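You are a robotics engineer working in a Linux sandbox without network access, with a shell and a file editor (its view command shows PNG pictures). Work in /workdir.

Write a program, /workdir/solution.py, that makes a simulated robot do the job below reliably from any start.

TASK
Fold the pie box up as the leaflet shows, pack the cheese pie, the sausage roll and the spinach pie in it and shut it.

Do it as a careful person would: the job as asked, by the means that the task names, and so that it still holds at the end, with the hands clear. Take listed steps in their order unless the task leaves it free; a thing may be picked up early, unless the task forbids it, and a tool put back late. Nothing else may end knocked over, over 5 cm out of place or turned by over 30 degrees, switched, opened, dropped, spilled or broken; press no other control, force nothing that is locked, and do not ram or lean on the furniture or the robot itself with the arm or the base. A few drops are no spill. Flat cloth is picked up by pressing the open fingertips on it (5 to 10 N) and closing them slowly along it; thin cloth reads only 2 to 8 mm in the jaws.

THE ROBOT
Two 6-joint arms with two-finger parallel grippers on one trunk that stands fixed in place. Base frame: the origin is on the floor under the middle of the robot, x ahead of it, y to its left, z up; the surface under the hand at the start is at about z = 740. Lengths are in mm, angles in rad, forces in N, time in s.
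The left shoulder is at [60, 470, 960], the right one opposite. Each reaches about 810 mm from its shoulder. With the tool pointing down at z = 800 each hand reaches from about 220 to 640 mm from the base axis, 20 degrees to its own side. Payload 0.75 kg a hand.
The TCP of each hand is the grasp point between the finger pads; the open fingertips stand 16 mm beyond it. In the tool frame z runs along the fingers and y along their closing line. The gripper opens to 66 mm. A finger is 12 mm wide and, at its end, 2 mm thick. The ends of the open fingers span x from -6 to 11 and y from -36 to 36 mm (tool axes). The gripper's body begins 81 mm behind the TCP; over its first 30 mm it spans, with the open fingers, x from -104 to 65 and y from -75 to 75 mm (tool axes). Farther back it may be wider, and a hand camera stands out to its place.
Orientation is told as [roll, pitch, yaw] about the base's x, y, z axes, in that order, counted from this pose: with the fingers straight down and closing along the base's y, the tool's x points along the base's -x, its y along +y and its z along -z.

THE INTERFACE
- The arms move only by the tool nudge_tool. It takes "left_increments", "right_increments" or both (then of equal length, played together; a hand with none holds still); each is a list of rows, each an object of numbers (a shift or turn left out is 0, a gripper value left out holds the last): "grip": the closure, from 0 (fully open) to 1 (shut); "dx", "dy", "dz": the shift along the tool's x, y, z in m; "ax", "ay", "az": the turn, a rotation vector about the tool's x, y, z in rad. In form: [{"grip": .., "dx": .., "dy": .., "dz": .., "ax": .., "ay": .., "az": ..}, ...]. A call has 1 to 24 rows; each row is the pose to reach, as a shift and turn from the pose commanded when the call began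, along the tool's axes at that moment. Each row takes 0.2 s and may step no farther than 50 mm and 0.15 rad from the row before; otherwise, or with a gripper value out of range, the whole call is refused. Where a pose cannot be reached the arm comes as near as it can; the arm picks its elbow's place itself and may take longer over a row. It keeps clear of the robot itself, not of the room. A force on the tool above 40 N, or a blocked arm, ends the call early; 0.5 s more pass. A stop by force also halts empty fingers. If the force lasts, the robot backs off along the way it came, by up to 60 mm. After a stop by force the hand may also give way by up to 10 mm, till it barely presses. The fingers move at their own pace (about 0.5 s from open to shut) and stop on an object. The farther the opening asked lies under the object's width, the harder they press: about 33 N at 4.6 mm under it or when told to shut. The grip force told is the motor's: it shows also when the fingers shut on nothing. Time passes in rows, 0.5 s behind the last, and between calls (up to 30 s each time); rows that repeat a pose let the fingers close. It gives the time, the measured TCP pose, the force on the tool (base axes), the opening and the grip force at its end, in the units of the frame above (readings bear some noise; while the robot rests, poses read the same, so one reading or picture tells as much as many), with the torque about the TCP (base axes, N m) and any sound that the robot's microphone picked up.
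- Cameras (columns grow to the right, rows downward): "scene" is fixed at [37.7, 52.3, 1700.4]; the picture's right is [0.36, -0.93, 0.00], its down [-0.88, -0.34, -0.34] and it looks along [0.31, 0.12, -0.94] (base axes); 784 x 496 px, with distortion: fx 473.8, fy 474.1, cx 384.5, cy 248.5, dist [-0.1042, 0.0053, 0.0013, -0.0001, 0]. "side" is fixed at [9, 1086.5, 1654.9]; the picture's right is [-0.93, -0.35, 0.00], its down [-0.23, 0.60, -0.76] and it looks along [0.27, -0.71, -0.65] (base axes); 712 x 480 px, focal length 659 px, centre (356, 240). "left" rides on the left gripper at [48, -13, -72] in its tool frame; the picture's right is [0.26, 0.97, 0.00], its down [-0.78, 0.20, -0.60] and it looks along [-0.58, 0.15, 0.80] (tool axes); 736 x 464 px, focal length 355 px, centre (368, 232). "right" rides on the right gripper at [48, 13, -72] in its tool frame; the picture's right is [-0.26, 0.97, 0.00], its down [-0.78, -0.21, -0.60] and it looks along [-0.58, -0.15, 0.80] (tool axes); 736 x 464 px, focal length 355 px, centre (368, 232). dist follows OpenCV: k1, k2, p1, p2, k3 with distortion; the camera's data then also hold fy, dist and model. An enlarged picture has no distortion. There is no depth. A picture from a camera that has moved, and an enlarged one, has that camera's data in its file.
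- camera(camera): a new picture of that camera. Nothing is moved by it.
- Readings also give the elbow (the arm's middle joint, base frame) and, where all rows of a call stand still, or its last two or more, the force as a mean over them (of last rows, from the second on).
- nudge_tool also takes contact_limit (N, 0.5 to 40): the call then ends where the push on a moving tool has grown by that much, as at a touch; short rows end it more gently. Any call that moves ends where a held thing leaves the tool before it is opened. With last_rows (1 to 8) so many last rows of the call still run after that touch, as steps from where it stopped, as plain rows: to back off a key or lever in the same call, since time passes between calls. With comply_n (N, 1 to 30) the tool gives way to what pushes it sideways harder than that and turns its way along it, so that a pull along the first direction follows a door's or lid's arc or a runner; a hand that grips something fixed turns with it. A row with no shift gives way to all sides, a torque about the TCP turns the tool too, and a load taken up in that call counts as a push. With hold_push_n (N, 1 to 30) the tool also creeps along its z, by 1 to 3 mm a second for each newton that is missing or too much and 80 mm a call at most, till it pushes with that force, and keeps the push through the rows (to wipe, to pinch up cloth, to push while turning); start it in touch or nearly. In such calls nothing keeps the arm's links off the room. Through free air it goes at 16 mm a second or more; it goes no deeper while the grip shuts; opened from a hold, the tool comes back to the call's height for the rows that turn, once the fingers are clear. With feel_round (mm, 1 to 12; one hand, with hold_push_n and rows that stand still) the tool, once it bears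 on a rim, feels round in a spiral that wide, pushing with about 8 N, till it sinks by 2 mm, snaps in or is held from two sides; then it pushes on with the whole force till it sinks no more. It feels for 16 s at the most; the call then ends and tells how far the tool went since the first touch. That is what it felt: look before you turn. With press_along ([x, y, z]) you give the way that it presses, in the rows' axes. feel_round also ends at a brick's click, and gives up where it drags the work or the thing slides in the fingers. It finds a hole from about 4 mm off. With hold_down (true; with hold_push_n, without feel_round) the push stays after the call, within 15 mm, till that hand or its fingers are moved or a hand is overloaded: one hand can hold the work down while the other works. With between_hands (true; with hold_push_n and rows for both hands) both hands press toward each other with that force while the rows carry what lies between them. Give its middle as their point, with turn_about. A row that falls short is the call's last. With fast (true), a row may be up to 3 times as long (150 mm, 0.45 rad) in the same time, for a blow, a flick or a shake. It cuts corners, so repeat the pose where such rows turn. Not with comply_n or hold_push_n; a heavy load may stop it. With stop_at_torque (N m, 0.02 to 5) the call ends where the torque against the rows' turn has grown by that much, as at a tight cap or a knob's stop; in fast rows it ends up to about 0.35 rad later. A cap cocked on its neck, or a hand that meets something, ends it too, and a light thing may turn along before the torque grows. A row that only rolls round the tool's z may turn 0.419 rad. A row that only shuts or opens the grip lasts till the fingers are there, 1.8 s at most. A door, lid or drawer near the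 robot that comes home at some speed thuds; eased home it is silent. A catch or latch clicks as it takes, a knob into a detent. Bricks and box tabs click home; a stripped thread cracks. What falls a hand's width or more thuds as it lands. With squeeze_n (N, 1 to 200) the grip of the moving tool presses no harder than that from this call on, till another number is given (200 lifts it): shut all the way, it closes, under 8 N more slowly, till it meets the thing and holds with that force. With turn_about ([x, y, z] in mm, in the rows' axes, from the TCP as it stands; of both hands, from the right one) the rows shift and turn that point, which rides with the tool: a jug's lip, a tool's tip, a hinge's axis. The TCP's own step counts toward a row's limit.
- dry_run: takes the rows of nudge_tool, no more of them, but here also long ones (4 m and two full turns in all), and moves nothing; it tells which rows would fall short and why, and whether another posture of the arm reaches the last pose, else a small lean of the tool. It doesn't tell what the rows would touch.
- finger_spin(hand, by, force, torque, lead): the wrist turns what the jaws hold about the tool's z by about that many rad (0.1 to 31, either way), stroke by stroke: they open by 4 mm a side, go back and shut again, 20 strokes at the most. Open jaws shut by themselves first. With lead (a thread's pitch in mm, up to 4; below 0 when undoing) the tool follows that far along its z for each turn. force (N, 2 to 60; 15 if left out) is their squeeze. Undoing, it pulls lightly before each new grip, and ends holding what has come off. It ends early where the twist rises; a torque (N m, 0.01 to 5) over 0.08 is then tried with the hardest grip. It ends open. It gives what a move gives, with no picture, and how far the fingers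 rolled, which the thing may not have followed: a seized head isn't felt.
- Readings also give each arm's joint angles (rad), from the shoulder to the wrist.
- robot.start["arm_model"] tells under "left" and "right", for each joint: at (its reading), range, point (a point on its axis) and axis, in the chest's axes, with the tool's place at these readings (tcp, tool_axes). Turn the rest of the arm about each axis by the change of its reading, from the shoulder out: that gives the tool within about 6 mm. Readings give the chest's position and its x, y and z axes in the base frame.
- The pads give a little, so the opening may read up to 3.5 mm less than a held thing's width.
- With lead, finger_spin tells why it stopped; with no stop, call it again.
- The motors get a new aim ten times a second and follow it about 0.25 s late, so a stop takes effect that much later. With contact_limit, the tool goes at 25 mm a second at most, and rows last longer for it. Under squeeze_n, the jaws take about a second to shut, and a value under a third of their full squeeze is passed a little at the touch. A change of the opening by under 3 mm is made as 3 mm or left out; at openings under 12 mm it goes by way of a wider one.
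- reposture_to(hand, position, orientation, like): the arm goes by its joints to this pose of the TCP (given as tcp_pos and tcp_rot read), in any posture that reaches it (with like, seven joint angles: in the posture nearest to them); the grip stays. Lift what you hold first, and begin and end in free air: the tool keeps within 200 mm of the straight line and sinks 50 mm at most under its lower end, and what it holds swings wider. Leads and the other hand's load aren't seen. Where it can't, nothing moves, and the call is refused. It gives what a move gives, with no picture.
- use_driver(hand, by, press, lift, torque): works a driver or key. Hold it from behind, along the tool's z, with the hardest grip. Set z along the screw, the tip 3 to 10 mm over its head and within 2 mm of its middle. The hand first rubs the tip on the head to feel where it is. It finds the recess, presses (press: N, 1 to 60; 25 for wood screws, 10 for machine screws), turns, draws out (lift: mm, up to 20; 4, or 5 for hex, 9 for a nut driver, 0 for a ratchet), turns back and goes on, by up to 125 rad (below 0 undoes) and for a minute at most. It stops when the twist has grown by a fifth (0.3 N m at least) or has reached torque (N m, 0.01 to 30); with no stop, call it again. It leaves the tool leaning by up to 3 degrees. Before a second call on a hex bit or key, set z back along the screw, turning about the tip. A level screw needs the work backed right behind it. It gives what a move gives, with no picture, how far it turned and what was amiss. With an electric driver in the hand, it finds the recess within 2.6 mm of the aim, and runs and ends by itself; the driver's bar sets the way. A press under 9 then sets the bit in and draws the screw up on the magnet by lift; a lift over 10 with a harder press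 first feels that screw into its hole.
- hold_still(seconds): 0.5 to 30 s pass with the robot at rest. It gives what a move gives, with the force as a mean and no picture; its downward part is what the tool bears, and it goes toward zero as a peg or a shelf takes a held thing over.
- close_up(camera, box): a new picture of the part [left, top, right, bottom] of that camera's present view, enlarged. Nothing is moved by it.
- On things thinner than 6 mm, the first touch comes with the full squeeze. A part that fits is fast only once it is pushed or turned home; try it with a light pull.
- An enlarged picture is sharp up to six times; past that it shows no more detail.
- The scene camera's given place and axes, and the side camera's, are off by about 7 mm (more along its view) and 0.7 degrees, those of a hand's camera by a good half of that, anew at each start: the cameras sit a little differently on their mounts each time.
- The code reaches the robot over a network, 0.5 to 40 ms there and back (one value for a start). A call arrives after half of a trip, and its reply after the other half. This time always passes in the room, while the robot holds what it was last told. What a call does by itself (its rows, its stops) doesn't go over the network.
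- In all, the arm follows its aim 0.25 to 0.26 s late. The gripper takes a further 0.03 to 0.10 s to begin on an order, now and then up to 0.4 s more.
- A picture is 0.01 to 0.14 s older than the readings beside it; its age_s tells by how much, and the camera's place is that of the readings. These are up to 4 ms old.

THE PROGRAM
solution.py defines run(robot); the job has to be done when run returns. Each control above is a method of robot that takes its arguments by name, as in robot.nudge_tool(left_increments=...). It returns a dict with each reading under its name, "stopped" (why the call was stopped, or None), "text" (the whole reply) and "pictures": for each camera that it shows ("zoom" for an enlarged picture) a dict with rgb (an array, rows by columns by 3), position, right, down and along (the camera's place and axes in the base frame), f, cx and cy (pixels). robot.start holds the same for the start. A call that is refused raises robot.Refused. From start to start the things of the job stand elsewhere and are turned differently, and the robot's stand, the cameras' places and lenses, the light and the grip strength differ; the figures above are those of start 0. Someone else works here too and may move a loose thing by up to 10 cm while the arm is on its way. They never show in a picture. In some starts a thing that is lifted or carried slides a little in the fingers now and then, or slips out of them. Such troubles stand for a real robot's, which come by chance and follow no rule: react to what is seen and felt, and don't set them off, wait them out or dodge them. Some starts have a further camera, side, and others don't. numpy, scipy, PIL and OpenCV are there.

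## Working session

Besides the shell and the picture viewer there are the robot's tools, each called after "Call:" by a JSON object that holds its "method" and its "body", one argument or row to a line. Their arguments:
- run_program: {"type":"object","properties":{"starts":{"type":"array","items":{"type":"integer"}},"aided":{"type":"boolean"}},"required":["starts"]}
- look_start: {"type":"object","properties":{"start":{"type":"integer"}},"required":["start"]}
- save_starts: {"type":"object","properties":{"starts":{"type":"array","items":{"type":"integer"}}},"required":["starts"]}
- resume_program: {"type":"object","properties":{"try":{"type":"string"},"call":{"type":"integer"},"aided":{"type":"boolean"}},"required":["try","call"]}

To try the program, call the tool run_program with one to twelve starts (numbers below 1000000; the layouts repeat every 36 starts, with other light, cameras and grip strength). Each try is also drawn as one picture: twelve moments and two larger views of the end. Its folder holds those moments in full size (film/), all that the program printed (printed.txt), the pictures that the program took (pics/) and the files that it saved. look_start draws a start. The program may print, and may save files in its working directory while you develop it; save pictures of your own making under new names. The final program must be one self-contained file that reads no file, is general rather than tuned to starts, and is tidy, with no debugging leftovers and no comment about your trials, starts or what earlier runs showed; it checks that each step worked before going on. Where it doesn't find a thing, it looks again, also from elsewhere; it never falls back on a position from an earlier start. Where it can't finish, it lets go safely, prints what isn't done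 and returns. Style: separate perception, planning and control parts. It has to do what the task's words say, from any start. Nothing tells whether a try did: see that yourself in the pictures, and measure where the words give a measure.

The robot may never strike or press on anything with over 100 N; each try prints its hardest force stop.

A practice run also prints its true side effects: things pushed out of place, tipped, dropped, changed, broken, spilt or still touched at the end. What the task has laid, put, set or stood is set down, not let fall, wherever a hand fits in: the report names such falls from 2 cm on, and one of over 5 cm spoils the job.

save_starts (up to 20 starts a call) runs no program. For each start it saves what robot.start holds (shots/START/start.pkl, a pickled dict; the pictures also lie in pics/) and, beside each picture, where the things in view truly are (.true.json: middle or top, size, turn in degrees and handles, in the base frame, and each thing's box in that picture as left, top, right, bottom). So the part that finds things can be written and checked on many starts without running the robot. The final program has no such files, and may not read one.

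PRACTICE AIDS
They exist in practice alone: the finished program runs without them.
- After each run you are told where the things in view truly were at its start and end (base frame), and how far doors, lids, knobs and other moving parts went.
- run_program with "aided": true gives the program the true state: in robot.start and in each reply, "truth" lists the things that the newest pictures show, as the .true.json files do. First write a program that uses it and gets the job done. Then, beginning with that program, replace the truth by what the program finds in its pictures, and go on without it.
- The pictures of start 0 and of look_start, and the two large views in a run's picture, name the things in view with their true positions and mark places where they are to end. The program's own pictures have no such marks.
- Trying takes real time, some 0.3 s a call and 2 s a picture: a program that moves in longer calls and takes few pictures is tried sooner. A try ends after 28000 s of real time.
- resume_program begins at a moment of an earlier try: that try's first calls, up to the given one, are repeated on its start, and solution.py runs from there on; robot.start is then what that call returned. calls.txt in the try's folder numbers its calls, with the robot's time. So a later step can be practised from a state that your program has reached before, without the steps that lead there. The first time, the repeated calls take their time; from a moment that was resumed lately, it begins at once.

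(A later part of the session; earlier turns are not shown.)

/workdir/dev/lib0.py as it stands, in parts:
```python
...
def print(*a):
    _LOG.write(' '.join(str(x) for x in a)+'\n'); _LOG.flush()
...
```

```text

start 59: the program ran to its end; ended at 932 s after 542 calls; force stops 0; side effects: none; picture: runs/088_start59/film.png
truly, at the start (base frame, mm): pie box middle [407.0, 276.0, 741.0], turned -76.0 degrees; cheese pie middle [496.0, -252.0, 754.0], turned 5.0 degrees; pie box inside top [410.0, 277.0, 742.0], turned -76.0 degrees; sausage roll middle [489.0, -164.0, 755.0], turned 5.0 degrees; spinach pie middle [482.0, -76.0, 754.0], turned 5.0 degrees; pie box right outer wall middle [436.0, 157.0, 741.0], turned to -0.0 degrees (shut 90.0, open 0.0); pie box back wall middle [495.0, 297.0, 741.0], turned to -0.0 degrees (shut 90.0, open 0.0); pie box front wall middle [319.0, 255.0, 741.0], turned to 0.0 degrees (shut 90.0, open 0.0); pie box right back ear middle [520.0, 186.0, 741.0], turned to 0.0 degrees (shut 90.0, open 0.0); pie box right wall top middle [444.0, 123.0, 741.0], turned to 0.0 degrees (shut 90.0, open 0.0); pie box right front ear middle [347.0, 144.0, 741.0], turned to -0.0 degrees (shut 90.0, open 0.0); pie box right inner wall middle [452.0, 90.0, 741.0], turned to 0.0 degrees (shut 90.0, open 0.0); pastry tray middle [489.0, -164.0, 744.0], turned 5.0 degrees; pie box left outer wall middle [378.0, 396.0, 741.0], turned to -0.0 degrees (shut 90.0, open 0.0); pie box lid middle [581.0, 318.0, 741.0], turned to -0.0 degrees (shut 90.0, open 0.0); pie box left back ear middle [466.0, 408.0, 741.0], turned to 0.0 degrees (shut 90.0, open 0.0)
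truly, at the end (base frame, mm): pie box middle [377.0, 156.0, 741.0], turned -85.0 degrees; cheese pie middle [361.0, 194.0, 752.0], turned -176.0 degrees; pie box inside top [381.0, 156.0, 742.0], turned -85.0 degrees; sausage roll middle [415.0, 128.0, 753.0], turned -86.0 degrees; pie box left wall top middle [369.0, 244.0, 805.0], turned to 88.6 degrees (shut 90.0, open 0.0); dehumidifier fan middle [580.0, -590.0, 910.0], turned to -0.0 degrees (shut 0.0, open 360.0); pie box left outer wall middle [369.0, 247.0, 773.0], turned to 89.6 degrees (shut 90.0, open 0.0); pie box left lid wing middle [370.0, 238.0, 779.0], turned to 90.6 degrees (shut 90.0, open 0.0); pie box left front ear middle [336.0, 241.0, 772.0], turned to 89.5 degrees (shut 90.0, open 0.0); pie box left inner wall middle [369.0, 242.0, 774.0], turned to 90.7 degrees (shut 90.0, open 0.0); pie box left back ear middle [401.0, 247.0, 771.0], turned to 89.5 degrees (shut 90.0, open 0.0); pie box lid middle [378.0, 156.0, 803.0], turned to 91.5 degrees (shut 90.0, open 0.0); pie box front wall middle [318.0, 151.0, 773.0], turned to 89.4 degrees (shut 90.0, open 0.0); pie box tuck flap middle [321.0, 151.0, 772.0], turned to 88.1 degrees (shut 90.0, open 0.0); pie box back wall middle [435.0, 161.0, 773.0], turned to 90.6 degrees (shut 90.0, open 0.0); pastry tray middle [489.0, -164.0, 744.0], turned 5.0 degrees
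truly, parts that move: pie box right outer wall turns from 90 (shut) to 0 (open) degrees: -0 at the start, -0.5 to 90.4 on the way, 89.6 at the end; pie box back wall turns from 90 (shut) to 0 (open) degrees: -0 at the start, -0 to 146.8 on the way, 90.6 at the end; pie box front wall turns from 90 (shut) to 0 (open) degrees: 0 at the start, 0 to 143.4 on the way, 89.4 at the end; pie box right back ear turns from 90 (shut) to 0 (open) degrees: 0 at the start, -18.6 to 157.2 on the way, 89.5 at the end; pie box right wall top turns from 90 (shut) to 0 (open) degrees: 0 at the start, -0.3 to 99.2 on the way, 88.7 at the end; pie box right front ear turns from 90 (shut) to 0 (open) degrees: -0 at the start, -6.4 to 150.6 on the way, 89.5 at the end; pie box right inner wall turns from 90 (shut) to 0 (open) degrees: 0 at the start, 0 to 104.7 on the way, 90.7 at the end; pie box left outer wall turns from 90 (shut) to 0 (open) degrees: -0 at the start, -0.7 to 90.4 on the way, 89.6 at the end
The box is folded, packed and shut.

start 61: the program ran to its end; ended at 909 s after 520 calls; force stops 0; side effects: none; picture: runs/088_start61/film.png
truly, at the start (base frame, mm): pie box middle [303.0, 21.0, 741.0], turned -97.0 degrees; cheese pie middle [491.0, -265.0, 754.0], turned 107.0 degrees; pie box inside top [307.0, 20.0, 742.0], turned -97.0 degrees; sausage roll middle [407.0, -290.0, 755.0], turned 107.0 degrees; spinach pie middle [323.0, -315.0, 754.0], turned 107.0 degrees; pastry tray middle [407.0, -290.0, 744.0], turned 107.0 degrees; dehumidifier fan middle [480.0, -740.0, 910.0], turned to -0.0 degrees (shut 0.0, open 360.0); pie box front wall middle [214.0, 32.0, 741.0], turned to 0.0 degrees (shut 90.0, open 0.0); pie box left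 outer wall middle [318.0, 143.0, 741.0], turned to -0.0 degrees (shut 90.0, open 0.0); pie box back wall middle [393.0, 10.0, 741.0], turned to -0.0 degrees (shut 90.0, open 0.0); pie box left front ear middle [229.0, 145.0, 741.0], turned to -0.0 degrees (shut 90.0, open 0.0); pie box left wall top middle [322.0, 177.0, 741.0], turned to 0.0 degrees (shut 90.0, open 0.0); pie box left back ear middle [405.0, 124.0, 741.0], turned to 0.0 degrees (shut 90.0, open 0.0); pie box right outer wall middle [288.0, -101.0, 741.0], turned to -0.0 degrees (shut 90.0, open 0.0); pie box right front ear middle [201.0, -82.0, 741.0], turned to -0.0 degrees (shut 90.0, open 0.0); pie box right back ear middle [378.0, -104.0, 741.0], turned to 0.0 degrees (shut 90.0, open 0.0)
truly, at the end (base frame, mm): pie box middle [374.0, 152.0, 741.0], turned -86.0 degrees; cheese pie middle [358.0, 189.0, 752.0], turned -176.0 degrees; pie box inside top [378.0, 153.0, 742.0], turned -86.0 degrees; sausage roll middle [411.0, 123.0, 753.0], turned -86.0 degrees; spinach pie middle [363.0, 114.0, 752.0], turned -98.0 degrees; pie box left wall top middle [367.0, 241.0, 805.0], turned to 88.4 degrees (shut 90.0, open 0.0); pie box left outer wall middle [367.0, 243.0, 773.0], turned to 89.6 degrees (shut 90.0, open 0.0); pie box left lid wing middle [368.0, 234.0, 779.0], turned to 91.1 degrees (shut 90.0, open 0.0); pie box left front ear middle [335.0, 238.0, 772.0], turned to 89.5 degrees (shut 90.0, open 0.0); pie box left inner wall middle [368.0, 238.0, 774.0], turned to 91.0 degrees (shut 90.0, open 0.0); pie box left back ear middle [399.0, 243.0, 771.0], turned to 89.5 degrees (shut 90.0, open 0.0); pastry tray middle [407.0, -290.0, 744.0], turned 107.0 degrees; dehumidifier fan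 middle [480.0, -740.0, 910.0], turned to -0.0 degrees (shut 0.0, open 360.0); pie box lid middle [375.0, 152.0, 803.0], turned to 91.4 degrees (shut 90.0, open 0.0); pie box front wall middle [316.0, 148.0, 773.0], turned to 89.4 degrees (shut 90.0, open 0.0); pie box tuck flap middle [318.0, 148.0, 772.0], turned to 88.2 degrees (shut 90.0, open 0.0)
truly, parts that move: dehumidifier fan turns from 0 (shut) to 360 (open) degrees: -0 at the start, -0 to -0 on the way, -0 at the end; pie box front wall turns from 90 (shut) to 0 (open) degrees: 0 at the start, -0.1 to 143.4 on the way, 89.4 at the end; pie box left outer wall turns from 90 (shut) to 0 (open) degrees: -0 at the start, -0.3 to 90.4 on the way, 89.6 at the end; pie box back wall turns from 90 (shut) to 0 (open) degrees: -0 at the start, -0 to 147.1 on the way, 90.7 at the end; pie box left front ear turns from 90 (shut) to 0 (open) degrees: -0 at the start, -27 to 152.9 on the way, 89.5 at the end; pie box left wall top turns from 90 (shut) to 0 (open) degrees: 0 at the start, -0.3 to 101.6 on the way, 88.4 at the end; pie box left back ear turns from 90 (shut) to 0 (open) degrees: 0 at the start, -25.7 to 150.8 on the way, 89.5 at the end; pie box right outer wall turns from 90 (shut) to 0 (open) degrees: -0 at the start, -1.3 to 90.4 on the way, 89.6 at the end
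The box is folded, packed and shut.

start 63: the program ran to its end; ended at 923 s after 534 calls; force stops 0; side effects: none; picture: runs/088_start63/film.png
truly, at the start (base frame, mm): pie box middle [320.0, 163.0, 741.0], turned -88.0 degrees; cheese pie middle [492.0, -158.0, 755.0], turned 82.0 degrees; pie box inside top [324.0, 163.0, 742.0], turned -88.0 degrees; sausage roll middle [405.0, -146.0, 756.0], turned 82.0 degrees; spinach pie middle [318.0, -134.0, 755.0], turned 82.0 degrees; pie box right outer wall middle [323.0, 40.0, 741.0], turned to 0.1 degrees (shut 90.0, open 0.0); pie box back wall middle [410.0, 166.0, 741.0], turned to -0.1 degrees (shut 90.0, open 0.0); pie box right back ear middle [412.0, 51.0, 741.0], turned to -0.0 degrees (shut 90.0, open 0.0); pie box front wall middle [230.0, 161.0, 741.0], turned to 0.0 degrees (shut 90.0, open 0.0); pie box right wall top middle [324.0, 6.0, 741.0], turned to -0.2 degrees (shut 90.0, open 0.0); pie box right front ear middle [234.0, 46.0, 741.0], turned to 0.0 degrees (shut 90.0, open 0.0); pie box right inner wall middle [325.0, -28.0, 741.0], turned to -0.1 degrees (shut 90.0, open 0.0); pie box left outer wall middle [316.0, 286.0, 741.0], turned to 0.0 degrees (shut 90.0, open 0.0); pie box lid middle [499.0, 168.0, 741.0], turned to 0.0 degrees (shut 90.0, open 0.0); pie box left back ear middle [405.0, 280.0, 741.0], turned to -0.0 degrees (shut 90.0, open 0.0); pie box right lid wing middle [504.0, 62.0, 741.0], turned to -0.0 degrees (shut 90.0, open 0.0)
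truly, at the end (base frame, mm): pie box middle [375.0, 150.0, 741.0], turned -87.0 degrees; cheese pie middle [358.0, 186.0, 752.0], turned -177.0 degrees; pie box inside top [379.0, 150.0, 742.0], turned -87.0 degrees; sausage roll middle [415.0, 121.0, 753.0], turned -89.0 degrees; spinach pie middle [363.0, 109.0, 752.0], turned -141.0 degrees; dehumidifier fan middle [480.0, -590.0, 910.0], turned to -0.0 degrees (shut 0.0, open 360.0); pie box left wall top middle [370.0, 238.0, 805.0], turned to 88.2 degrees (shut 90.0, open 0.0); pie box left outer wall middle [370.0, 241.0, 773.0], turned to 89.6 degrees (shut 90.0, open 0.0); pie box left front ear middle [337.0, 236.0, 772.0], turned to 89.5 degrees (shut 90.0, open 0.0); pie box left lid wing middle [370.0, 231.0, 779.0], turned to 91.9 degrees (shut 90.0, open 0.0); pie box left inner wall middle [370.0, 235.0, 774.0], turned to 91.1 degrees (shut 90.0, open 0.0); pie box left back ear middle [402.0, 240.0, 771.0], turned to 89.5 degrees (shut 90.0, open 0.0); pie box lid middle [376.0, 150.0, 803.0], turned to 91.5 degrees (shut 90.0, open 0.0); pie box front wall middle [316.0, 146.0, 773.0], turned to 89.4 degrees (shut 90.0, open 0.0); pie box tuck flap middle [319.0, 146.0, 772.0], turned to 88.1 degrees (shut 90.0, open 0.0); pie box back wall middle [433.0, 153.0, 773.0], turned to 90.6 degrees (shut 90.0, open 0.0)
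truly, parts that move: pie box right outer wall turns from 90 (shut) to 0 (open) degrees: 0.1 at the start, -2.6 to 90.4 on the way, 89.6 at the end; pie box back wall turns from 90 (shut) to 0 (open) degrees: -0.1 at the start, -0.1 to 148.1 on the way, 90.6 at the end; pie box right back ear turns from 90 (shut) to 0 (open) degrees: -0 at the start, -8.2 to 156.2 on the way, 89.5 at the end; pie box front wall turns from 90 (shut) to 0 (open) degrees: 0 at the start, 0 to 143.3 on the way, 89.4 at the end; pie box right wall top turns from 90 (shut) to 0 (open) degrees: -0.2 at the start, -0.4 to 102.8 on the way, 90 at the end; pie box right front ear turns from 90 (shut) to 0 (open) degrees: 0 at the start, -6.4 to 148.1 on the way, 89.5 at the end; pie box right inner wall turns from 90 (shut) to 0 (open) degrees: -0.1 at the start, -0.5 to 105.8 on the way, 89.4 at the end; pie box left outer wall turns from 90 (shut) to 0 (open) degrees: 0 at the start, -0.1 to 90.4 on the way, 89.6 at the end
The box is folded, packed and shut.

start 64: the program ran to its end; ended at 250 s after 118 calls; force stops 0; side effects: none; picture: runs/088_start64/film.png
truly, at the start (base frame, mm): pie box middle [362.0, 155.0, 741.0], turned -93.0 degrees; cheese pie middle [340.0, -106.0, 756.0], turned -104.0 degrees; pie box inside top [365.0, 155.0, 742.0], turned -93.0 degrees; sausage roll middle [426.0, -127.0, 756.0], turned -104.0 degrees; spinach pie middle [511.0, -148.0, 755.0], turned -104.0 degrees; pastry tray middle [426.0, -127.0, 745.0], turned -104.0 degrees; pie box right inner wall middle [352.0, -36.0, 741.0], turned to -0.1 degrees (shut 90.0, open 0.0); pie box right wall top middle [354.0, -2.0, 741.0], turned to -0.1 degrees (shut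 90.0, open 0.0); pie box front wall middle [271.0, 160.0, 741.0], turned to 0.0 degrees (shut 90.0, open 0.0); pie box right outer wall middle [355.0, 32.0, 741.0], turned to 0.1 degrees (shut 90.0, open 0.0); pie box right front ear middle [267.0, 45.0, 741.0], turned to 0.0 degrees (shut 90.0, open 0.0); pie box left front ear middle [278.0, 274.0, 741.0], turned to -0.0 degrees (shut 90.0, open 0.0); pie box left outer wall middle [368.0, 278.0, 741.0], turned to -0.0 degrees (shut 90.0, open 0.0); pie box back wall middle [452.0, 151.0, 741.0], turned to 0.0 degrees (shut 90.0, open 0.0); pie box right back ear middle [445.0, 37.0, 741.0], turned to 0.0 degrees (shut 90.0, open 0.0); pie box left wall top middle [369.0, 312.0, 741.0], turned to 0.0 degrees (shut 90.0, open 0.0)
truly, at the end (base frame, mm): pie box middle [362.0, 155.0, 741.0], turned -93.0 degrees; cheese pie middle [340.0, -106.0, 756.0], turned -104.0 degrees; pie box inside top [365.0, 155.0, 742.0], turned -93.0 degrees; sausage roll middle [426.0, -127.0, 756.0], turned -104.0 degrees; spinach pie middle [511.0, -148.0, 755.0], turned -104.0 degrees; dehumidifier fan middle [530.0, -590.0, 910.0], turned to -0.0 degrees (shut 0.0, open 360.0); pie box left inner wall middle [371.0, 346.0, 741.0], turned to 0.0 degrees (shut 90.0, open 0.0); pie box left wall top middle [369.0, 312.0, 741.0], turned to 0.0 degrees (shut 90.0, open 0.0); pie box left outer wall middle [368.0, 278.0, 741.0], turned to -0.0 degrees (shut 90.0, open 0.0); pie box left front ear middle [278.0, 274.0, 741.0], turned to -0.0 degrees (shut 90.0, open 0.0); dehumidifier switch middle [401.0, -770.0, 915.0], turned to -0.0 degrees (shut 0.0, open 56.0); pie box left back ear middle [456.0, 265.0, 741.0], turned to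 -0.0 degrees (shut 90.0, open 0.0); pie box left lid wing middle [548.0, 253.0, 741.0], turned to 0.0 degrees (shut 90.0, open 0.0); pie box front wall middle [271.0, 160.0, 741.0], turned to 0.0 degrees (shut 90.0, open 0.0); pie box back wall middle [452.0, 151.0, 741.0], turned to 0.0 degrees (shut 90.0, open 0.0); pastry tray middle [426.0, -127.0, 745.0], turned -104.0 degrees
truly, parts that move: pie box right inner wall turns from 90 (shut) to 0 (open) degrees: -0.1 at the start, -0.1 to -0.1 on the way, -0.1 at the end; pie box right wall top turns from 90 (shut) to 0 (open) degrees: -0.1 at the start, -0.1 to -0.1 on the way, -0.1 at the end; pie box front wall turns from 90 (shut) to 0 (open) degrees: 0 at the start, 0 to 0 on the way, 0 at the end; pie box right outer wall turns from 90 (shut) to 0 (open) degrees: 0.1 at the start, 0.1 to 0.1 on the way, 0.1 at the end; pie box right front ear turns from 90 (shut) to 0 (open) degrees: 0 at the start, 0 to 0 on the way, 0 at the end; pie box left front ear turns from 90 (shut) to 0 (open) degrees: -0 at the start, -0 to -0 on the way, -0 at the end; pie box left outer wall turns from 90 (shut) to 0 (open) degrees: -0 at the start, -0 to -0 on the way, -0 at the end; pie box back wall turns from 90 (shut) to 0 (open) degrees: 0 at the start, 0 to 0 on the way, 0 at the end
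Could not find the things: the right hand's camera does not see the blank well
Could not find the things: the right hand's camera does not see the blank well
Could not find the things: the right hand's camera does not see the blank well
Could not find the things: the right hand's camera does not see the blank well
Not done: find the things; raise the back wall; raise the front wall; fold the right back ear in; fold the right front ear in; raise the right side; set the back wall upright; roll and lock the right side; fold the left back ear in; fold the left front ear in; raise the left side; roll and lock the left side; pack the cheese pie; pack the sausage roll; pack the spinach pie; fold the lid's left wing; fold the lid's tuck; fold the lid's right wing; shut the lid

start 65: the program ran to its end; ended at 898 s after 517 calls; force stops 0; side effects: none; picture: runs/088_start65/film.png
truly, at the start (base frame, mm): pie box middle [355.0, 281.0, 741.0], turned -93.0 degrees; cheese pie middle [458.0, -65.0, 754.0], turned -178.0 degrees; pie box inside top [359.0, 281.0, 742.0], turned -93.0 degrees; sausage roll middle [461.0, -153.0, 755.0], turned -178.0 degrees; spinach pie middle [463.0, -241.0, 754.0], turned -178.0 degrees; dehumidifier switch middle [401.0, -770.0, 915.0], turned to -0.0 degrees (shut 0.0, open 56.0); dehumidifier fan middle [530.0, -590.0, 910.0], turned to 0.0 degrees (shut 0.0, open 360.0); pie box back wall middle [446.0, 276.0, 741.0], turned to -0.0 degrees (shut 90.0, open 0.0); pie box right back ear middle [437.0, 162.0, 741.0], turned to 0.0 degrees (shut 90.0, open 0.0); pie box right outer wall middle [348.0, 158.0, 741.0], turned to -0.0 degrees (shut 90.0, open 0.0); pie box front wall middle [265.0, 286.0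, 741.0], turned to 0.0 degrees (shut 90.0, open 0.0); pie box left back ear middle [450.0, 390.0, 741.0], turned to 0.0 degrees (shut 90.0, open 0.0); pie box left outer wall middle [362.0, 404.0, 741.0], turned to -0.0 degrees (shut 90.0, open 0.0); pie box lid middle [535.0, 271.0, 741.0], turned to -0.0 degrees (shut 90.0, open 0.0); pie box right wall top middle [346.0, 124.0, 741.0], turned to 0.0 degrees (shut 90.0, open 0.0); pie box right front ear middle [260.0, 172.0, 741.0], turned to -0.0 degrees (shut 90.0, open 0.0)
truly, at the end (base frame, mm): pie box middle [370.0, 153.0, 741.0], turned -85.0 degrees; cheese pie middle [352.0, 188.0, 752.0], turned 3.0 degrees; pie box inside top [374.0, 153.0, 742.0], turned -85.0 degrees; sausage roll middle [412.0, 128.0, 753.0], turned 94.0 degrees; spinach pie middle [358.0, 112.0, 752.0], turned -24.0 degrees; dehumidifier fan middle [530.0, -590.0, 910.0], turned to 0.0 degrees (shut 0.0, open 360.0); pie box left wall top middle [362.0, 241.0, 805.0], turned to 88.4 degrees (shut 90.0, open 0.0); pie box left outer wall middle [362.0, 243.0, 773.0], turned to 89.6 degrees (shut 90.0, open 0.0); pie box left lid wing middle [362.0, 234.0, 779.0], turned to 91.6 degrees (shut 90.0, open 0.0); pie box left inner wall middle [362.0, 238.0, 774.0], turned to 91.0 degrees (shut 90.0, open 0.0); pie box left front ear middle [329.0, 238.0, 772.0], turned to 89.5 degrees (shut 90.0, open 0.0); pie box left back ear middle [394.0, 244.0, 771.0], turned to 89.5 degrees (shut 90.0, open 0.0); pie box lid middle [370.0, 153.0, 803.0], turned to 91.5 degrees (shut 90.0, open 0.0); pie box front wall middle [311.0, 147.0, 773.0], turned to 89.4 degrees (shut 90.0, open 0.0); pie box tuck flap middle [314.0, 147.0, 772.0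], turned to 88.1 degrees (shut 90.0, open 0.0); pie box back wall middle [428.0, 158.0, 773.0], turned to 90.6 degrees (shut 90.0, open 0.0)
truly, parts that move: dehumidifier switch turns from 0 (shut) to 56 (open) degrees: -0 at the start, -0 to -0 on the way, -0 at the end; dehumidifier fan turns from 0 (shut) to 360 (open) degrees: 0 at the start, 0 to 0 on the way, 0 at the end; pie box back wall turns from 90 (shut) to 0 (open) degrees: -0 at the start, -0 to 148 on the way, 90.6 at the end; pie box right back ear turns from 90 (shut) to 0 (open) degrees: 0 at the start, -21.1 to 157.8 on the way, 89.5 at the end; pie box right outer wall turns from 90 (shut) to 0 (open) degrees: -0 at the start, -2.4 to 90.4 on the way, 89.6 at the end; pie box front wall turns from 90 (shut) to 0 (open) degrees: 0 at the start, 0 to 143 on the way, 89.4 at the end; pie box left back ear turns from 90 (shut) to 0 (open) degrees: 0 at the start, -25.4 to 152.5 on the way, 89.5 at the end; pie box left outer wall turns from 90 (shut) to 0 (open) degrees: -0 at the start, -0 to 90.4 on the way, 89.6 at the end
The box is folded, packed and shut.

start 66: the program ran to its end; ended at 939 s after 543 calls; force stops 0; side effects: none; picture: runs/088_start66/film.png
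truly, at the start (base frame, mm): pie box middle [332.0, 174.0, 741.0], turned -122.0 degrees; cheese pie middle [291.0, -273.0, 754.0], turned -74.0 degrees; pie box inside top [336.0, 172.0, 742.0], turned -122.0 degrees; sausage roll middle [376.0, -249.0, 755.0], turned -74.0 degrees; spinach pie middle [460.0, -224.0, 754.0], turned -74.0 degrees; pastry tray middle [376.0, -249.0, 744.0], turned -74.0 degrees; pie box right outer wall middle [267.0, 70.0, 741.0], turned to -0.0 degrees (shut 90.0, open 0.0); pie box right wall top middle [249.0, 41.0, 741.0], turned to 0.0 degrees (shut 90.0, open 0.0); pie box right back ear middle [347.0, 30.0, 741.0], turned to 0.0 degrees (shut 90.0, open 0.0); pie box right inner wall middle [231.0, 12.0, 741.0], turned to 0.0 degrees (shut 90.0, open 0.0); pie box right front ear middle [196.0, 124.0, 741.0], turned to -0.0 degrees (shut 90.0, open 0.0); pie box right lid wing middle [429.0, -13.0, 741.0], turned to 0.0 degrees (shut 90.0, open 0.0); pie box back wall middle [409.0, 126.0, 741.0], turned to -0.0 degrees (shut 90.0, open 0.0); pie box front wall middle [256.0, 222.0, 741.0], turned to 0.0 degrees (shut 90.0, open 0.0); pie box lid middle [485.0, 79.0, 741.0], turned to -0.0 degrees (shut 90.0, open 0.0); pie box left outer wall middle [397.0, 278.0, 741.0], turned to -0.0 degrees (shut 90.0, open 0.0)
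truly, at the end (base frame, mm): pie box middle [375.0, 148.0, 741.0], turned -86.0 degrees; cheese pie middle [360.0, 186.0, 752.0], turned 2.0 degrees; pie box inside top [379.0, 148.0, 742.0], turned -86.0 degrees; sausage roll middle [411.0, 121.0, 753.0], turned 92.0 degrees; spinach pie middle [365.0, 110.0, 752.0], turned 84.0 degrees; dehumidifier fan middle [480.0, -690.0, 910.0], turned to -0.0 degrees (shut 0.0, open 360.0); pie box left wall top middle [368.0, 236.0, 805.0], turned to 88.3 degrees (shut 90.0, open 0.0); pie box left outer wall middle [368.0, 239.0, 773.0], turned to 89.6 degrees (shut 90.0, open 0.0); pie box left lid wing middle [369.0, 230.0, 779.0], turned to 90.9 degrees (shut 90.0, open 0.0); pie box left front ear middle [336.0, 234.0, 772.0], turned to 89.5 degrees (shut 90.0, open 0.0); pie box left inner wall middle [369.0, 233.0, 774.0], turned to 91.1 degrees (shut 90.0, open 0.0); pie box left back ear middle [400.0, 238.0, 771.0], turned to 89.5 degrees (shut 90.0, open 0.0); pastry tray middle [376.0, -249.0, 744.0], turned -74.0 degrees; pie box lid middle [375.0, 148.0, 803.0], turned to 91.5 degrees (shut 90.0, open 0.0); pie box front wall middle [316.0, 143.0, 773.0], turned to 89.4 degrees (shut 90.0, open 0.0); pie box tuck flap middle [318.0, 144.0, 772.0], turned to 88.1 degrees (shut 90.0, open 0.0)
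truly, parts that move: pie box right outer wall turns from 90 (shut) to 0 (open) degrees: -0 at the start, -0 to 90.4 on the way, 89.6 at the end; pie box right wall top turns from 90 (shut) to 0 (open) degrees: 0 at the start, -0.2 to 101 on the way, 88.3 at the end; pie box right back ear turns from 90 (shut) to 0 (open) degrees: 0 at the start, -19.4 to 153.1 on the way, 89.5 at the end; pie box right inner wall turns from 90 (shut) to 0 (open) degrees: 0 at the start, -0.4 to 107.7 on the way, 91.1 at the end; pie box right front ear turns from 90 (shut) to 0 (open) degrees: -0 at the start, -7 to 154.8 on the way, 89.5 at the end; pie box right lid wing turns from 90 (shut) to 0 (open) degrees: 0 at the start, 0 to 154.5 on the way, 91.5 at the end; pie box back wall turns from 90 (shut) to 0 (open) degrees: -0 at the start, -0 to 147.4 on the way, 90.6 at the end; pie box front wall turns from 90 (shut) to 0 (open) degrees: 0 at the start, 0 to 144.2 on the way, 89.4 at the end
Could not fold the right back ear in: the box has not come along
The box is folded, packed and shut.
```

```bash
cd /workdir; ls runs/088_start64/ runs/088_start64/pics | head -60; head -40 runs/088_start64/calls.txt | cut -c1-150; cat src/g2_eyes.py
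```

```text
runs/088_start64/:
calls.txt
film
film.png
pics
printed.txt
solution.py

runs/088_start64/pics:
000_left.json
000_left.png
000_right.json
000_right.png
000_scene.json
000_scene.png
000_side.json
000_side.png
002_zoom.json
002_zoom.png
003_zoom.json
003_zoom.png
004_zoom.json
004_zoom.png
008_zoom.json
008_zoom.png
012_zoom.json
012_zoom.png
018_zoom.json
018_zoom.png
022_zoom.json
022_zoom.png
024_zoom.json
024_zoom.png
029_zoom.json
029_zoom.png
032_zoom.json
032_zoom.png
036_zoom.json
036_zoom.png
038_zoom.json
038_zoom.png
042_zoom.json
042_zoom.png
043_zoom.json
043_zoom.png
044_zoom.json
044_zoom.png
047_zoom.json
047_zoom.png
051_zoom.json
051_zoom.png
057_zoom.json
057_zoom.png
061_zoom.json
061_zoom.png
063_zoom.json
063_zoom.png
067_zoom.json
067_zoom.png
070_zoom.json
1 2.5 s nudge_tool
2 2.5 s close_up
3 3.7 s close_up
4 4.2 s close_up
5 5.2 s reposture_to
6 8.5 s nudge_tool
7 8.6 s close_up
8 14.2 s nudge_tool
9 16.9 s nudge_tool
10 16.9 s close_up
11 22.7 s nudge_tool
12 28.1 s nudge_tool
13 29.2 s nudge_tool
14 29.2 s close_up
15 35.0 s nudge_tool
16 37.5 s nudge_tool
17 37.6 s close_up
18 39.4 s nudge_tool
19 39.4 s close_up
20 42.0 s nudge_tool
21 42.8 s reposture_to
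22 46.6 s nudge_tool
23 46.6 s close_up
24 51.4 s nudge_tool
25 51.4 s close_up
26 57.1 s nudge_tool
27 59.5 s nudge_tool
28 59.5 s close_up
29 61.4 s nudge_tool
30 61.5 s close_up
31 65.9 s nudge_tool
32 66.6 s nudge_tool
33 66.6 s close_up
34 67.9 s close_up
35 68.3 s close_up
36 71.7 s nudge_tool
37 71.7 s close_up
38 77.3 s nudge_tool
39 79.8 s nudge_tool
40 79.8 s close_up


def camera_pose(picture):
    return Pose(picture["position"], nearest_rotation(np.array([picture[key] for key in ("right", "down", "along")]).T))


class Eyes:
    """Takes the pictures and finds the things in them."""

    def __init__(self, motion, world):
        self.motion, self.arms, self.world = motion, motion.arms, world
        self.pictures = dict(motion.robot.start["pictures"])
        for name in ("scene",) + HANDS:
            if name not in self.pictures:
                self.pictures[name] = motion.robot.camera(camera=name)["pictures"][name]
        self.scene = camera_pose(self.pictures["scene"])

    def enlarged(self, camera, box=None):
        height, width = self.pictures[camera]["rgb"].shape[:2]
        reply = self.motion.robot.close_up(camera=camera, box=[int(edge) for edge in box or (0, 0, width, height)])
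        return reply["pictures"]["zoom"]

    def view(self, picture, pose, focus, slack):
        return View(picture, pose, focus, slack, self.world.leaflet.p[0] + 15 if self.world.leaflet else 2000)

    def overhead(self, focus, margin=40, slack=0.7):
        """The scene camera's view of some points."""
        picture = self.pictures["scene"]
        local = self.scene.inverse()(focus)
        pixels = local[:, :2] / local[:, 2:] * picture["f"] + (picture["cx"], picture["cy"])
        size = np.array(picture["rgb"].shape[1::-1])
        low, high = pixels.min(0), pixels.max(0)
        half = size / 2 * min(1.0, np.max((high - low + 2 * margin * picture["f"] / local[:, 2].mean()) / size))
        middle = np.clip((low + high) / 2, half, size - half)
        return self.view(self.enlarged("scene", [*(middle - half), *(middle + half)]), self.scene, focus, slack)

    def lens(self, hand, picture):
        """Where a picture says that a hand's camera sits on the tool."""
        return self.arms[hand].nominal(self.arms[hand].q).inverse() @ camera_pose(picture)

    def from_hand(self, hand, focus, slack=1.5):
        arm, picture = self.arms[hand], self.enlarged(hand)
        view = self.view(picture, arm.pose() @ self.lens(hand, picture) @ arm.mount, focus, slack)
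        view.lens = self.lens(hand, picture)
        return view

    def faces(self, hand, point):
        """Whether a point is near and before a hand's camera."""
        local = self.arms[hand].pose().inverse()(point) - LENS
        return norm(local) < 380 and unit(local) @ vec(-0.58, 0, 0.81) > 0.6

    def table(self, hand=None):
        """A view of the whole table, by the scene camera or a hand's, which need not be calibrated yet."""
        corners = np.array([(x, y, TABLE) for x in (200, 720) for y in (-450, 550)])
        return self.from_hand(hand, corners, 25) if hand else self.overhead(corners, slack=12)

    def box(self, guesses, pose_doubt, doubts, pivot):
        """The best fit of the box, starting from each guess at it."""
        focus = np.vstack(outlines(guesses[0]))
        views = [self.overhead(focus, 25 + 1.5 * pose_doubt[0])]
        views += [self.from_hand(hand, focus) for hand in HANDS if self.faces(hand, guesses[0].pose((0, 0, 30)))]
        fits = [Fit(views, box, pose_doubt, doubts, pivot).solve() for box in guesses]
        return max(fits, key=lambda fit: fit.cover(fit.x))

    def sight_blank(self, hand, box):
        """What a hand's camera makes of the flat blank, for calibrating; None if it isn't seen well."""
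        view = self.from_hand(hand, np.vstack(outlines(box)), 0)
        fit = Fit([view], box, floating(25, 5), {}).solve()
        if fit.agreement < 0.75 or fit.matched < 50:
            return None
        return self.arms[hand].q.copy(), view.lens, Sighting(fit, 0.9)
```

View /workdir/runs/088_start64/film.png

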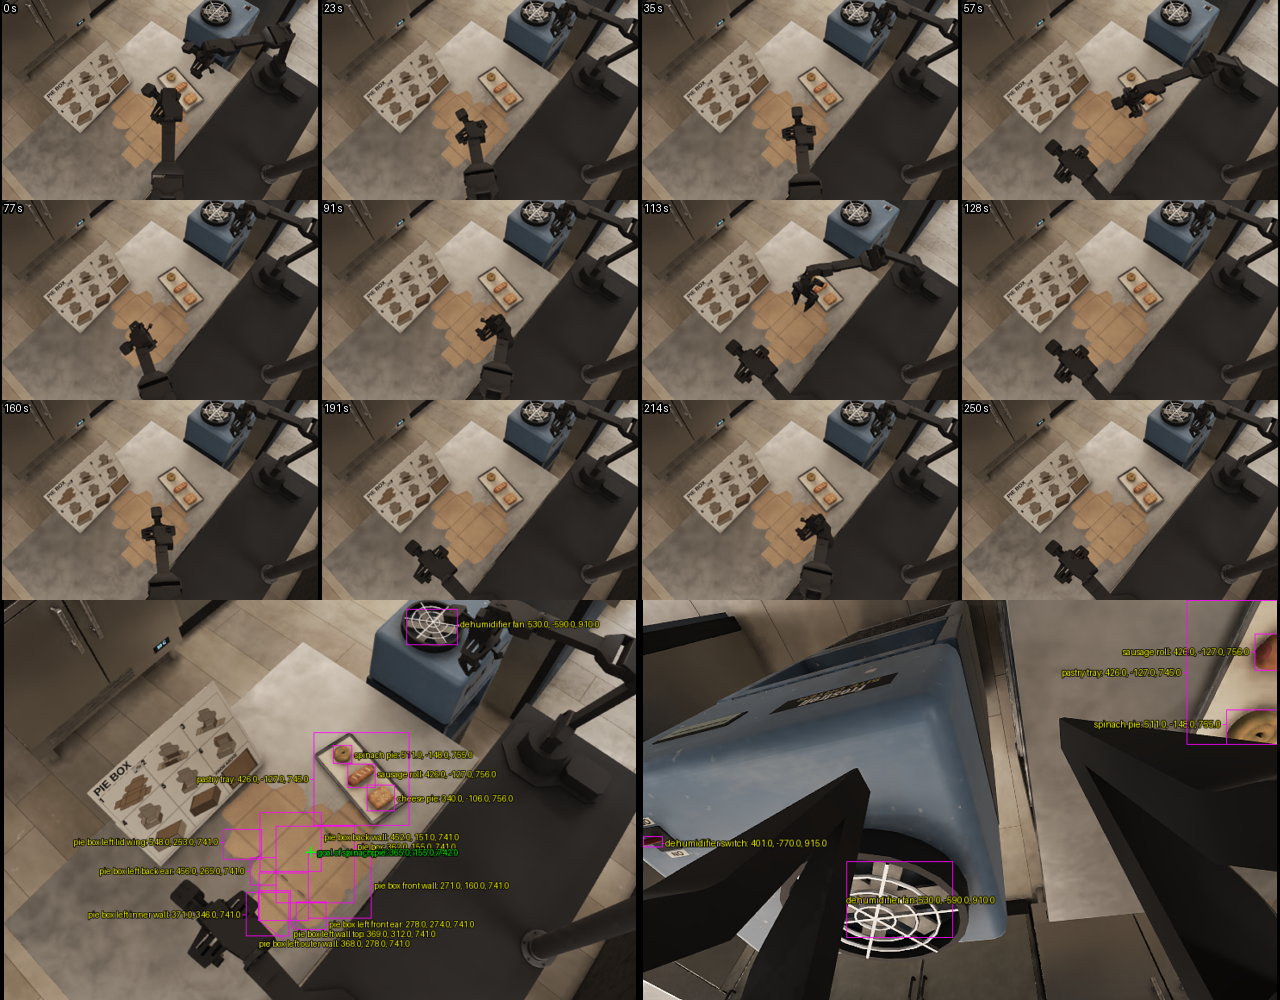

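```bash
cd /workdir; cat runs/088_start64/pics/029_zoom.json; echo; python3 - <<'E'
from PIL import Image
import json
names=['008','012','018','022','024','029','032','036','038','042']
ims=[Image.open(f'runs/088_start64/pics/{n}_zoom.png').convert('RGB') for n in names]
print([im.size for im in ims])
W,H=480,303
out=Image.new('RGB',(W*3,H*4))
for i,im in enumerate(ims): out.paste(im.resize((W,H)),((i%3)*W,(i//3)*H))
out.save('/tmp/m.png')
E
cat src/f_see.py
```

```text
{"position": [302.1, 36.3, 976.3], "right": [-0.0409, 0.9066, 0.42], "down": [0.8344, -0.2002, 0.5135], "along": [0.5497, 0.3715, -0.7483], "f": 354.6, "cx": 368.0, "cy": 232.0, "age_s": 0.021}
[(736, 464), (736, 464), (736, 464), (736, 464), (736, 464), (736, 464), (736, 464), (736, 464), (736, 464), (784, 501)]


CARD_WARMTH = 0.35


class View:
    """A picture without distortion and the pose of its camera, with what it shows of card, of shading and of the arms.

    Card is told from the grey table and the black arms by its warm colour. The colour cast and the brightness are
    taken from the part of the picture around the focus points. Beyond the bare table, which ends at x = far, other
    things may have that colour too.
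    """

    def __init__(self, picture, pose, focus, slack, far):
        self.pose, self.slack, self.f = pose, slack, picture["f"]
        self.centre = vec(picture["cx"], picture["cy"]) - 0.5
        rgb = cv2.GaussianBlur(picture["rgb"].astype(np.float32), (0, 0), 0.8) + 6
        self.size = np.array(rgb.shape[1::-1])
        self.light = np.log(rgb.mean(2))
        self.scale = norm(np.mean(focus, 0) - pose.p) / self.f
        warmth = np.log(rgb[..., 0] / rgb[..., 2])
        pixels = self.project(focus)
        x0, y0 = np.clip(pixels.min(0) - 25, 0, self.size - 120).astype(int)
        x1, y1 = np.clip(pixels.max(0) + 25, (x0 + 120, y0 + 120), self.size).astype(int)
        near, light = warmth[y0:y1:3, x0:x1:3], self.light[y0:y1:3, x0:x1:3]
        grey = near < np.percentile(near, 10) + 0.14
        self.card = (warmth - np.median(near[grey])) / CARD_WARMTH
        gold = 2 * np.log(rgb[..., 1] / rgb[..., 2])
        self.baked = (gold - np.median(gold[y0:y1:3, x0:x1:3][grey])) / CARD_WARMTH
        dark = (self.light < np.percentile(light, 80) - 0.8) & (self.card < 0.55)
        hidden = cv2.morphologyEx(dark.astype(np.uint8), cv2.MORPH_OPEN, self.disc(3))
        self.hidden = cv2.dilate(cv2.morphologyEx(hidden, cv2.MORPH_CLOSE, self.disc(8)), self.disc(3))
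        self.shrink = max(1, round(1.6 / self.scale))
        columns, rows = np.meshgrid(*map(np.arange, self.size))
        rays = np.dstack([columns - self.centre[0], rows - self.centre[1], np.full(rows.shape, self.f)]) @ pose.R.T
        self.cluttered = np.uint8(rays @ (pose.p[2] - TABLE, 0, far - pose.p[0]) > 0)
        self.vote = np.clip((self.card - 0.5) / 0.3, -1, 1 - 0.8 * self.cluttered) * (1 - self.hidden) * (self.card < 1.7)
        self.coarse_vote = self.shrunk(self.vote)

    def shrunk(self, layer):
        columns, rows = self.size // self.shrink
        part = layer[:rows * self.shrink, :columns * self.shrink].astype(np.float32)
        return cv2.resize(part, (columns, rows), interpolation=cv2.INTER_AREA)

    def disc(self, mm):
        side = 2 * max(1, round(mm / self.scale / 2)) + 1
        return cv2.getStructuringElement(cv2.MORPH_ELLIPSE, (side, side))

    def project(self, points):
        local = (np.asarray(points, float) - self.pose.p) @ self.pose.R
        return local[..., :2] / np.maximum(local[..., 2:], 8) * self.f + self.centre

    @staticmethod
    def sample(layer, pixels, outside=0):
        return cv2.remap(layer, pixels.astype(np.float32), None, cv2.INTER_LINEAR, borderValue=outside)

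    def mask(self, shapes, shrink=1):
        """Where the convex hulls of these sets of points lie in the picture."""
        mask = np.zeros(self.size[::-1] // shrink, np.uint8)
        for shape in shapes:
            pixels = np.clip((self.project(shape) + 0.5) / shrink - 0.5, -2000, 2000)
            cv2.fillConvexPoly(mask, cv2.convexHull(np.int32(pixels * 16)), 1, shift=4)
        return mask

    def cover(self, shapes, votes):
        """The sum of a shrunk layer over these shapes, in square mm."""
        mask = self.mask(shapes, self.shrink)
        return cv2.mean(votes, mask)[0] * cv2.countNonZero(mask) * (self.scale * self.shrink) ** 2

    def from_above(self, layer, low, high, z, grid):
        """A layer as it lies on the level z between two corners; rows run along x and columns along y."""
        x, y = np.meshgrid(*(np.arange(a, b, grid) for a, b in zip(low, high)), indexing="ij")
        smooth = cv2.GaussianBlur(layer.astype(np.float32), (0, 0), max(0.3, 0.4 * grid / self.scale))
        return cv2.remap(smooth, self.project(np.dstack([x, y, np.full(x.shape, z)])).astype(np.float32), None,
                         cv2.INTER_LINEAR, borderMode=cv2.BORDER_REPLICATE)


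def blank_map():
    """For each square millimetre of the flat blank, the number of the panel that covers it."""
    chart = np.full((600, 600), -1, np.int16)
    for number, panel in enumerate(PANELS.values()):
        cv2.fillPoly(chart, [np.int32((panel.corners[:, 1::-1] + 299.5) * 16)], number, shift=4)
    return chart


BLANK_MAP = blank_map()
RIM = np.vstack([panel.rim for panel in PANELS.values()])
RIM_NORMALS = np.vstack([panel.normals for panel in PANELS.values()])
RIM_OWNERS = np.concatenate([[number] * len(panel.rim) for number, panel in enumerate(PANELS.values())])


class Edges:
    """The points of the box's edges that a view should show, each with the way out of its panel across the sight."""

    def __init__(self, box, view, every=1):
        frames = list(box.frames().values())
        self.R, self.p = np.array([f.R for f in frames]), np.array([f.p for f in frames])
        self.eye, owners = view.pose.p, RIM_OWNERS[::every]
        R = self.R[owners]
        points = np.einsum("nij,nj->ni", R, RIM[::every]) + self.p[owners]
        outward, up = np.einsum("nij,nj->ni", R, RIM_NORMALS[::every]), R[:, :, 2]
        rays = points - self.eye
        ranges = np.linalg.norm(rays, axis=1)
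        across = np.cross(np.cross(up, outward), rays / ranges[:, None])
        length = np.linalg.norm(across, axis=1)
        across *= (np.sign((across * outward).sum(1)) / np.maximum(length, 1e-6))[:, None]
        points += up * np.sign((across * up).sum(1))[:, None]
        pixels = view.project(points)
        keep = (length > 0.3) & (rays @ view.pose.R[:, 2] > 30) & ((pixels > 4) & (pixels < view.size - 5)).all(1)
        points, across, owners, up, ranges = (a[keep] for a in (points, across, owners, up, ranges))
        beyond = (self.hits(points + 2.5 * across) - 1) * ranges
        before = (self.hits(points - 0.7 * across) - 1) * ranges
        beyond[owners, np.arange(len(owners))] = before[owners, np.arange(len(owners))] = np.inf
        flush = (np.abs(beyond) < 8) & (np.abs(self.R[:, :, 2] @ up.T) > 0.93)
        keep = (before.min(0) > -3) & (beyond.min(0) > -6) & ~flush.any(0)
        self.outer = np.isinf(beyond.min(0))[keep]
        self.points, self.across, self.owners = points[keep], across[keep], owners[keep]

    def hits(self, targets):
        """For each panel and target, the share of the way from the eye to the target at which the panel is met."""
        eye = np.einsum("kji,kj->ki", self.R, self.eye - self.p)[:, None]
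        rays = (targets - self.eye) @ self.R
        shares = (1 - eye[..., 2]) / np.where(rays[..., 2] == 0, 1e-9, rays[..., 2])
        cells = np.clip(eye[..., :2] + shares[..., None] * rays[..., :2] + 300, 0, 599).astype(int)
        met = BLANK_MAP[cells[..., 0], cells[..., 1]] == np.arange(len(PANELS))[:, None]
        return np.where(met & (shares > 0), shares, np.inf)

    def responses(self, view, reach):
        """Offsets across the edges, how much each looks like the edge (0 to 1), and which points are not hidden."""
        step = max(0.4, 0.65 * view.scale)
        count = int(np.ceil(reach / step)) + 6
        offsets = np.arange(-count, count + 1) * step
        if not len(self.points):
            return offsets[6:-6], np.zeros((0, len(offsets) - 12)), np.zeros(0, bool)
        start = view.project(self.points)
        pixels = start[:, None] + (view.project(self.points + self.across) - start)[:, None] * offsets[:, None]
        card, light = np.clip(view.sample(view.card, pixels), 0, 1.15), view.sample(view.light, pixels)
        hidden = view.sample(view.hidden, pixels, 1)[:, 6:-6] > 0
        outline = card[:, 4:-8] - card[:, 8:-4]
        shading = np.abs(light[:, 5:-7] - light[:, 7:-5] - (light[:, :-12] - light[:, 12:]) / 6)
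        shading /= shading + 0.08
        cluttered = view.sample(view.cluttered, start[:, None])
        strength = np.where(self.outer[:, None], np.maximum(outline, 0.8 * shading * cluttered), shading)
        return offsets[6:-6], strength * ~hidden, ~hidden[:, hidden.shape[1] // 2]


def outlines(box):
    return [frame(PANELS[name].corners) for name, frame in box.frames().items()]


def hanging_on(name):
    """The numbers of a panel and of all that hang on it."""
    names = {name}
    for other, panel in PANELS.items():
        if panel.parent in names:
            names.add(other)
    return [number for number, other in enumerate(PANELS) if other in names]


def climb(score, x, strides):
    """Changes one unknown at a time by its stride, for as long as the score grows."""
    best = score(x)
    for _ in range(8):
        before = best
        for i, stride in strides.items():
            for change in (stride, -stride):
                trial = x + change * np.eye(len(x))[i]
                value = score(trial)
                if value > best:
                    best, x = value, trial
                    break
        if best == before:
            break
    return x


class Fit:
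    """Fits the box to views. Its pose may be off by so many mm and by so many rad about a point of its own, the pivot;
    each crease may be off by so many degrees."""

    def __init__(self, views, box, pose_doubt, doubts, pivot=(0, 0, 0)):
        self.views, self.prior, self.pivot = views, box, box.pose(pivot)
        self.names = [name for name in PANELS if doubts.get(name)]
        shifts = [view.slack for view in views for _ in range(3)]
        self.doubt = np.maximum(np.r_[pose_doubt, [doubts[name] for name in self.names], shifts], 1e-6)
        self.x = np.zeros(len(self.doubt))
        self.creases = {name: 6 + i for i, name in enumerate(self.names)}
        self.covariance, self.matched, self.missed = np.diag(self.doubt ** 2), 0, 0

    def box_at(self, x, view=None):
        """The box for these unknowns; for a view, moved by as much as that view's camera is off."""
        pose = Pose(self.pivot + x[:3], turn(x[3:6])) @ (self.prior.pose + -self.pivot)
        if view is not None:
            pose += x[self.shift_of(view)]
        return Box(pose, {**self.prior.angles, **{n: self.prior.angles[n] + x[i] for n, i in self.creases.items()}})

    def shift_of(self, view):
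        first = 6 + len(self.names) + 3 * self.views.index(view)
        return slice(first, first + 3)

    @property
    def box(self):
        return self.box_at(self.x)

    @property
    def agreement(self):
        """The share of the outline in view that is found where it should be."""
        return self.matched / (self.matched + self.missed + 3)

    @property
    def trusted(self):
        return self.agreement >= 0.6

    def cover(self, x):
        shapes = outlines(self.box_at(x))
        return sum(view.cover(shapes, view.coarse_vote) for view in self.views) - 25 * np.sum((x / self.doubt) ** 2)

    def shading(self, x):
        score = 0.0
        for view in self.views:
            edges = Edges(self.box_at(x, view), view, 2)
            _, strength, clear = edges.responses(view, 1.5)
            score += np.sum((strength.max(1, initial=0) - 0.35)[clear])
        return score

    def climb(self, indices, steps):
        lever = np.r_[1, 1, 1, 150, 150, 150, [rad(150) if name in ("back", "lid") else rad(70) for name in self.names]]
        for step in steps:
            self.x = climb(self.cover, self.x, {i: step / lever[i] for i in indices if step / lever[i] < 2 * self.doubt[i]})

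    def scan(self, name, edges=True):
        """Tries a crease at all angles that it may have."""
        i, angle = self.creases[name], self.prior.angles[name]
        step = 1.5 if name in ("back", "lid", "front") and edges else 3.0
        best = -np.inf, self.x
        for change in np.arange(max(-2.5 * self.doubt[i], -6 - angle), min(2.5 * self.doubt[i], 140 - angle), step):
            x = self.x.copy()
            x[i] = change
            best = max(best, (self.cover(x) / 40 + (self.shading(x) if edges else 0), x), key=lambda pair: pair[0])
        self.x = best[1]

    def slopes(self, edges, view):
        """How far each edge point moves across the sight with each unknown."""
        J = np.zeros((len(edges.points), len(self.x)))
        J[:, :3] = J[:, self.shift_of(view)] = edges.across
        J[:, 3:6] = np.cross(edges.points - self.pivot - self.x[:3], edges.across)
        for name, i in self.creases.items():
            number, panel = list(PANELS).index(name), PANELS[name]
            frame = Pose(edges.p[number], edges.R[number])
            moved = np.cross(frame.R @ panel.axis, edges.points - frame(panel.pivot))
            J[:, i] = (moved * edges.across).sum(1) * rad(1) * np.isin(edges.owners, hanging_on(name))
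        return J

    def refine(self, reaches, without=()):
        """Draws the box's edges to the nearest edges in the views, searching ever less far."""
        skipped = [number for name in without for number in hanging_on(name)]
        for reach in reaches:
            rows, self.matched, self.missed = [], 0, 0
            for view in self.views:
                edges = Edges(self.box_at(self.x, view), view)
                offsets, strength, clear = edges.responses(view, reach)
                clear &= ~np.isin(edges.owners, skipped)
                strength = strength * np.exp(-0.5 * (offsets / reach) ** 2)
                peak = strength.max(1, initial=0)
                hill = np.maximum(strength - 0.6 * peak[:, None], 0)
                hill *= np.abs(offsets - offsets[strength.argmax(1)][:, None]) < 3.5 * (offsets[1] - offsets[0])
                found = hill @ offsets / (hill.sum(1) + 1e-9)
                good = clear & (peak > 0.3)
                weight = np.where(edges.outer, 1.0, 0.25) / max(1.0, view.scale / 0.7) ** 2
                rows.append(np.c_[self.slopes(edges, view), found, weight][good])
                self.matched += int(np.sum(good & edges.outer))
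                self.missed += int(np.sum(clear & ~good & edges.outer))
            rows = np.vstack(rows)
            J, found, step = rows[:, :-2] * self.doubt, rows[:, -2], np.zeros(len(self.x))
            for _ in range(4):
                weight = rows[:, -1] / (1 + ((found - J @ step) / (0.3 * reach)) ** 2)
                scaled = np.linalg.inv((J.T * weight) @ J + np.eye(len(step)))
                step = scaled @ (J.T @ (weight * found) - self.x / self.doubt)
            self.x, self.covariance = self.x + step * self.doubt, scaled * np.outer(self.doubt, self.doubt)

    def solve(self):
        moving = [i for i in range(6 + len(self.names)) if self.doubt[i] > 1e-5]
        unsure = [name for name, i in self.creases.items() if self.doubt[i] >= 8]
        self.climb([i for i in moving if i < 6], (32, 16, 8))
        for name in unsure:
            self.scan(name, edges=False)
        self.climb(moving, (8, 4, 2))
        small = [name for name in unsure if name not in ("back", "front")]
        if small:
            self.refine((5, 3), without=small)
        for name in small:
            self.scan(name)
        self.refine((5, 4, 3, 2.5, 2, 2))
        return self


def lying(mm, degrees):
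    """The doubt about the pose of a box that lies on the table."""
    return vec(mm, mm, 0, 0, 0, rad(degrees))


def floating(mm, degrees):
    return vec(mm, mm, mm, *[rad(degrees)] * 3)


def find_box(view, angles, doubts):
    """Searches the whole table for a box with its creases at about these angles."""
    low, high = (200, -350), (620, 560)
    card = np.pad(np.maximum(view.vote[20:-20, 20:-20], 0), 20)
    mass = cv2.GaussianBlur(view.from_above(card, low, high, TABLE + 10, 10), (0, 0), 7)
    middle = np.add(low, 10 * np.array(np.unravel_index(mass.argmax(), mass.shape)))
    own_middle = np.mean([shape.mean(0) for shape in outlines(Box(Pose(), angles))], 0)
    fits = []
    for yaw in rad(np.arange(0, 360, 20)):
        pose = on_table(*(middle - (turn((0, 0, yaw)) @ own_middle)[:2]), yaw)
        fits.append(Fit([view], Box(pose, angles), lying(100, 40), doubts))
        fits[-1].climb((0, 1), (30, 15))
    best = sorted(fits, key=lambda fit: -fit.cover(fit.x))[:4]
    return max((fit.solve() for fit in best), key=lambda fit: fit.matched - fit.missed)
```

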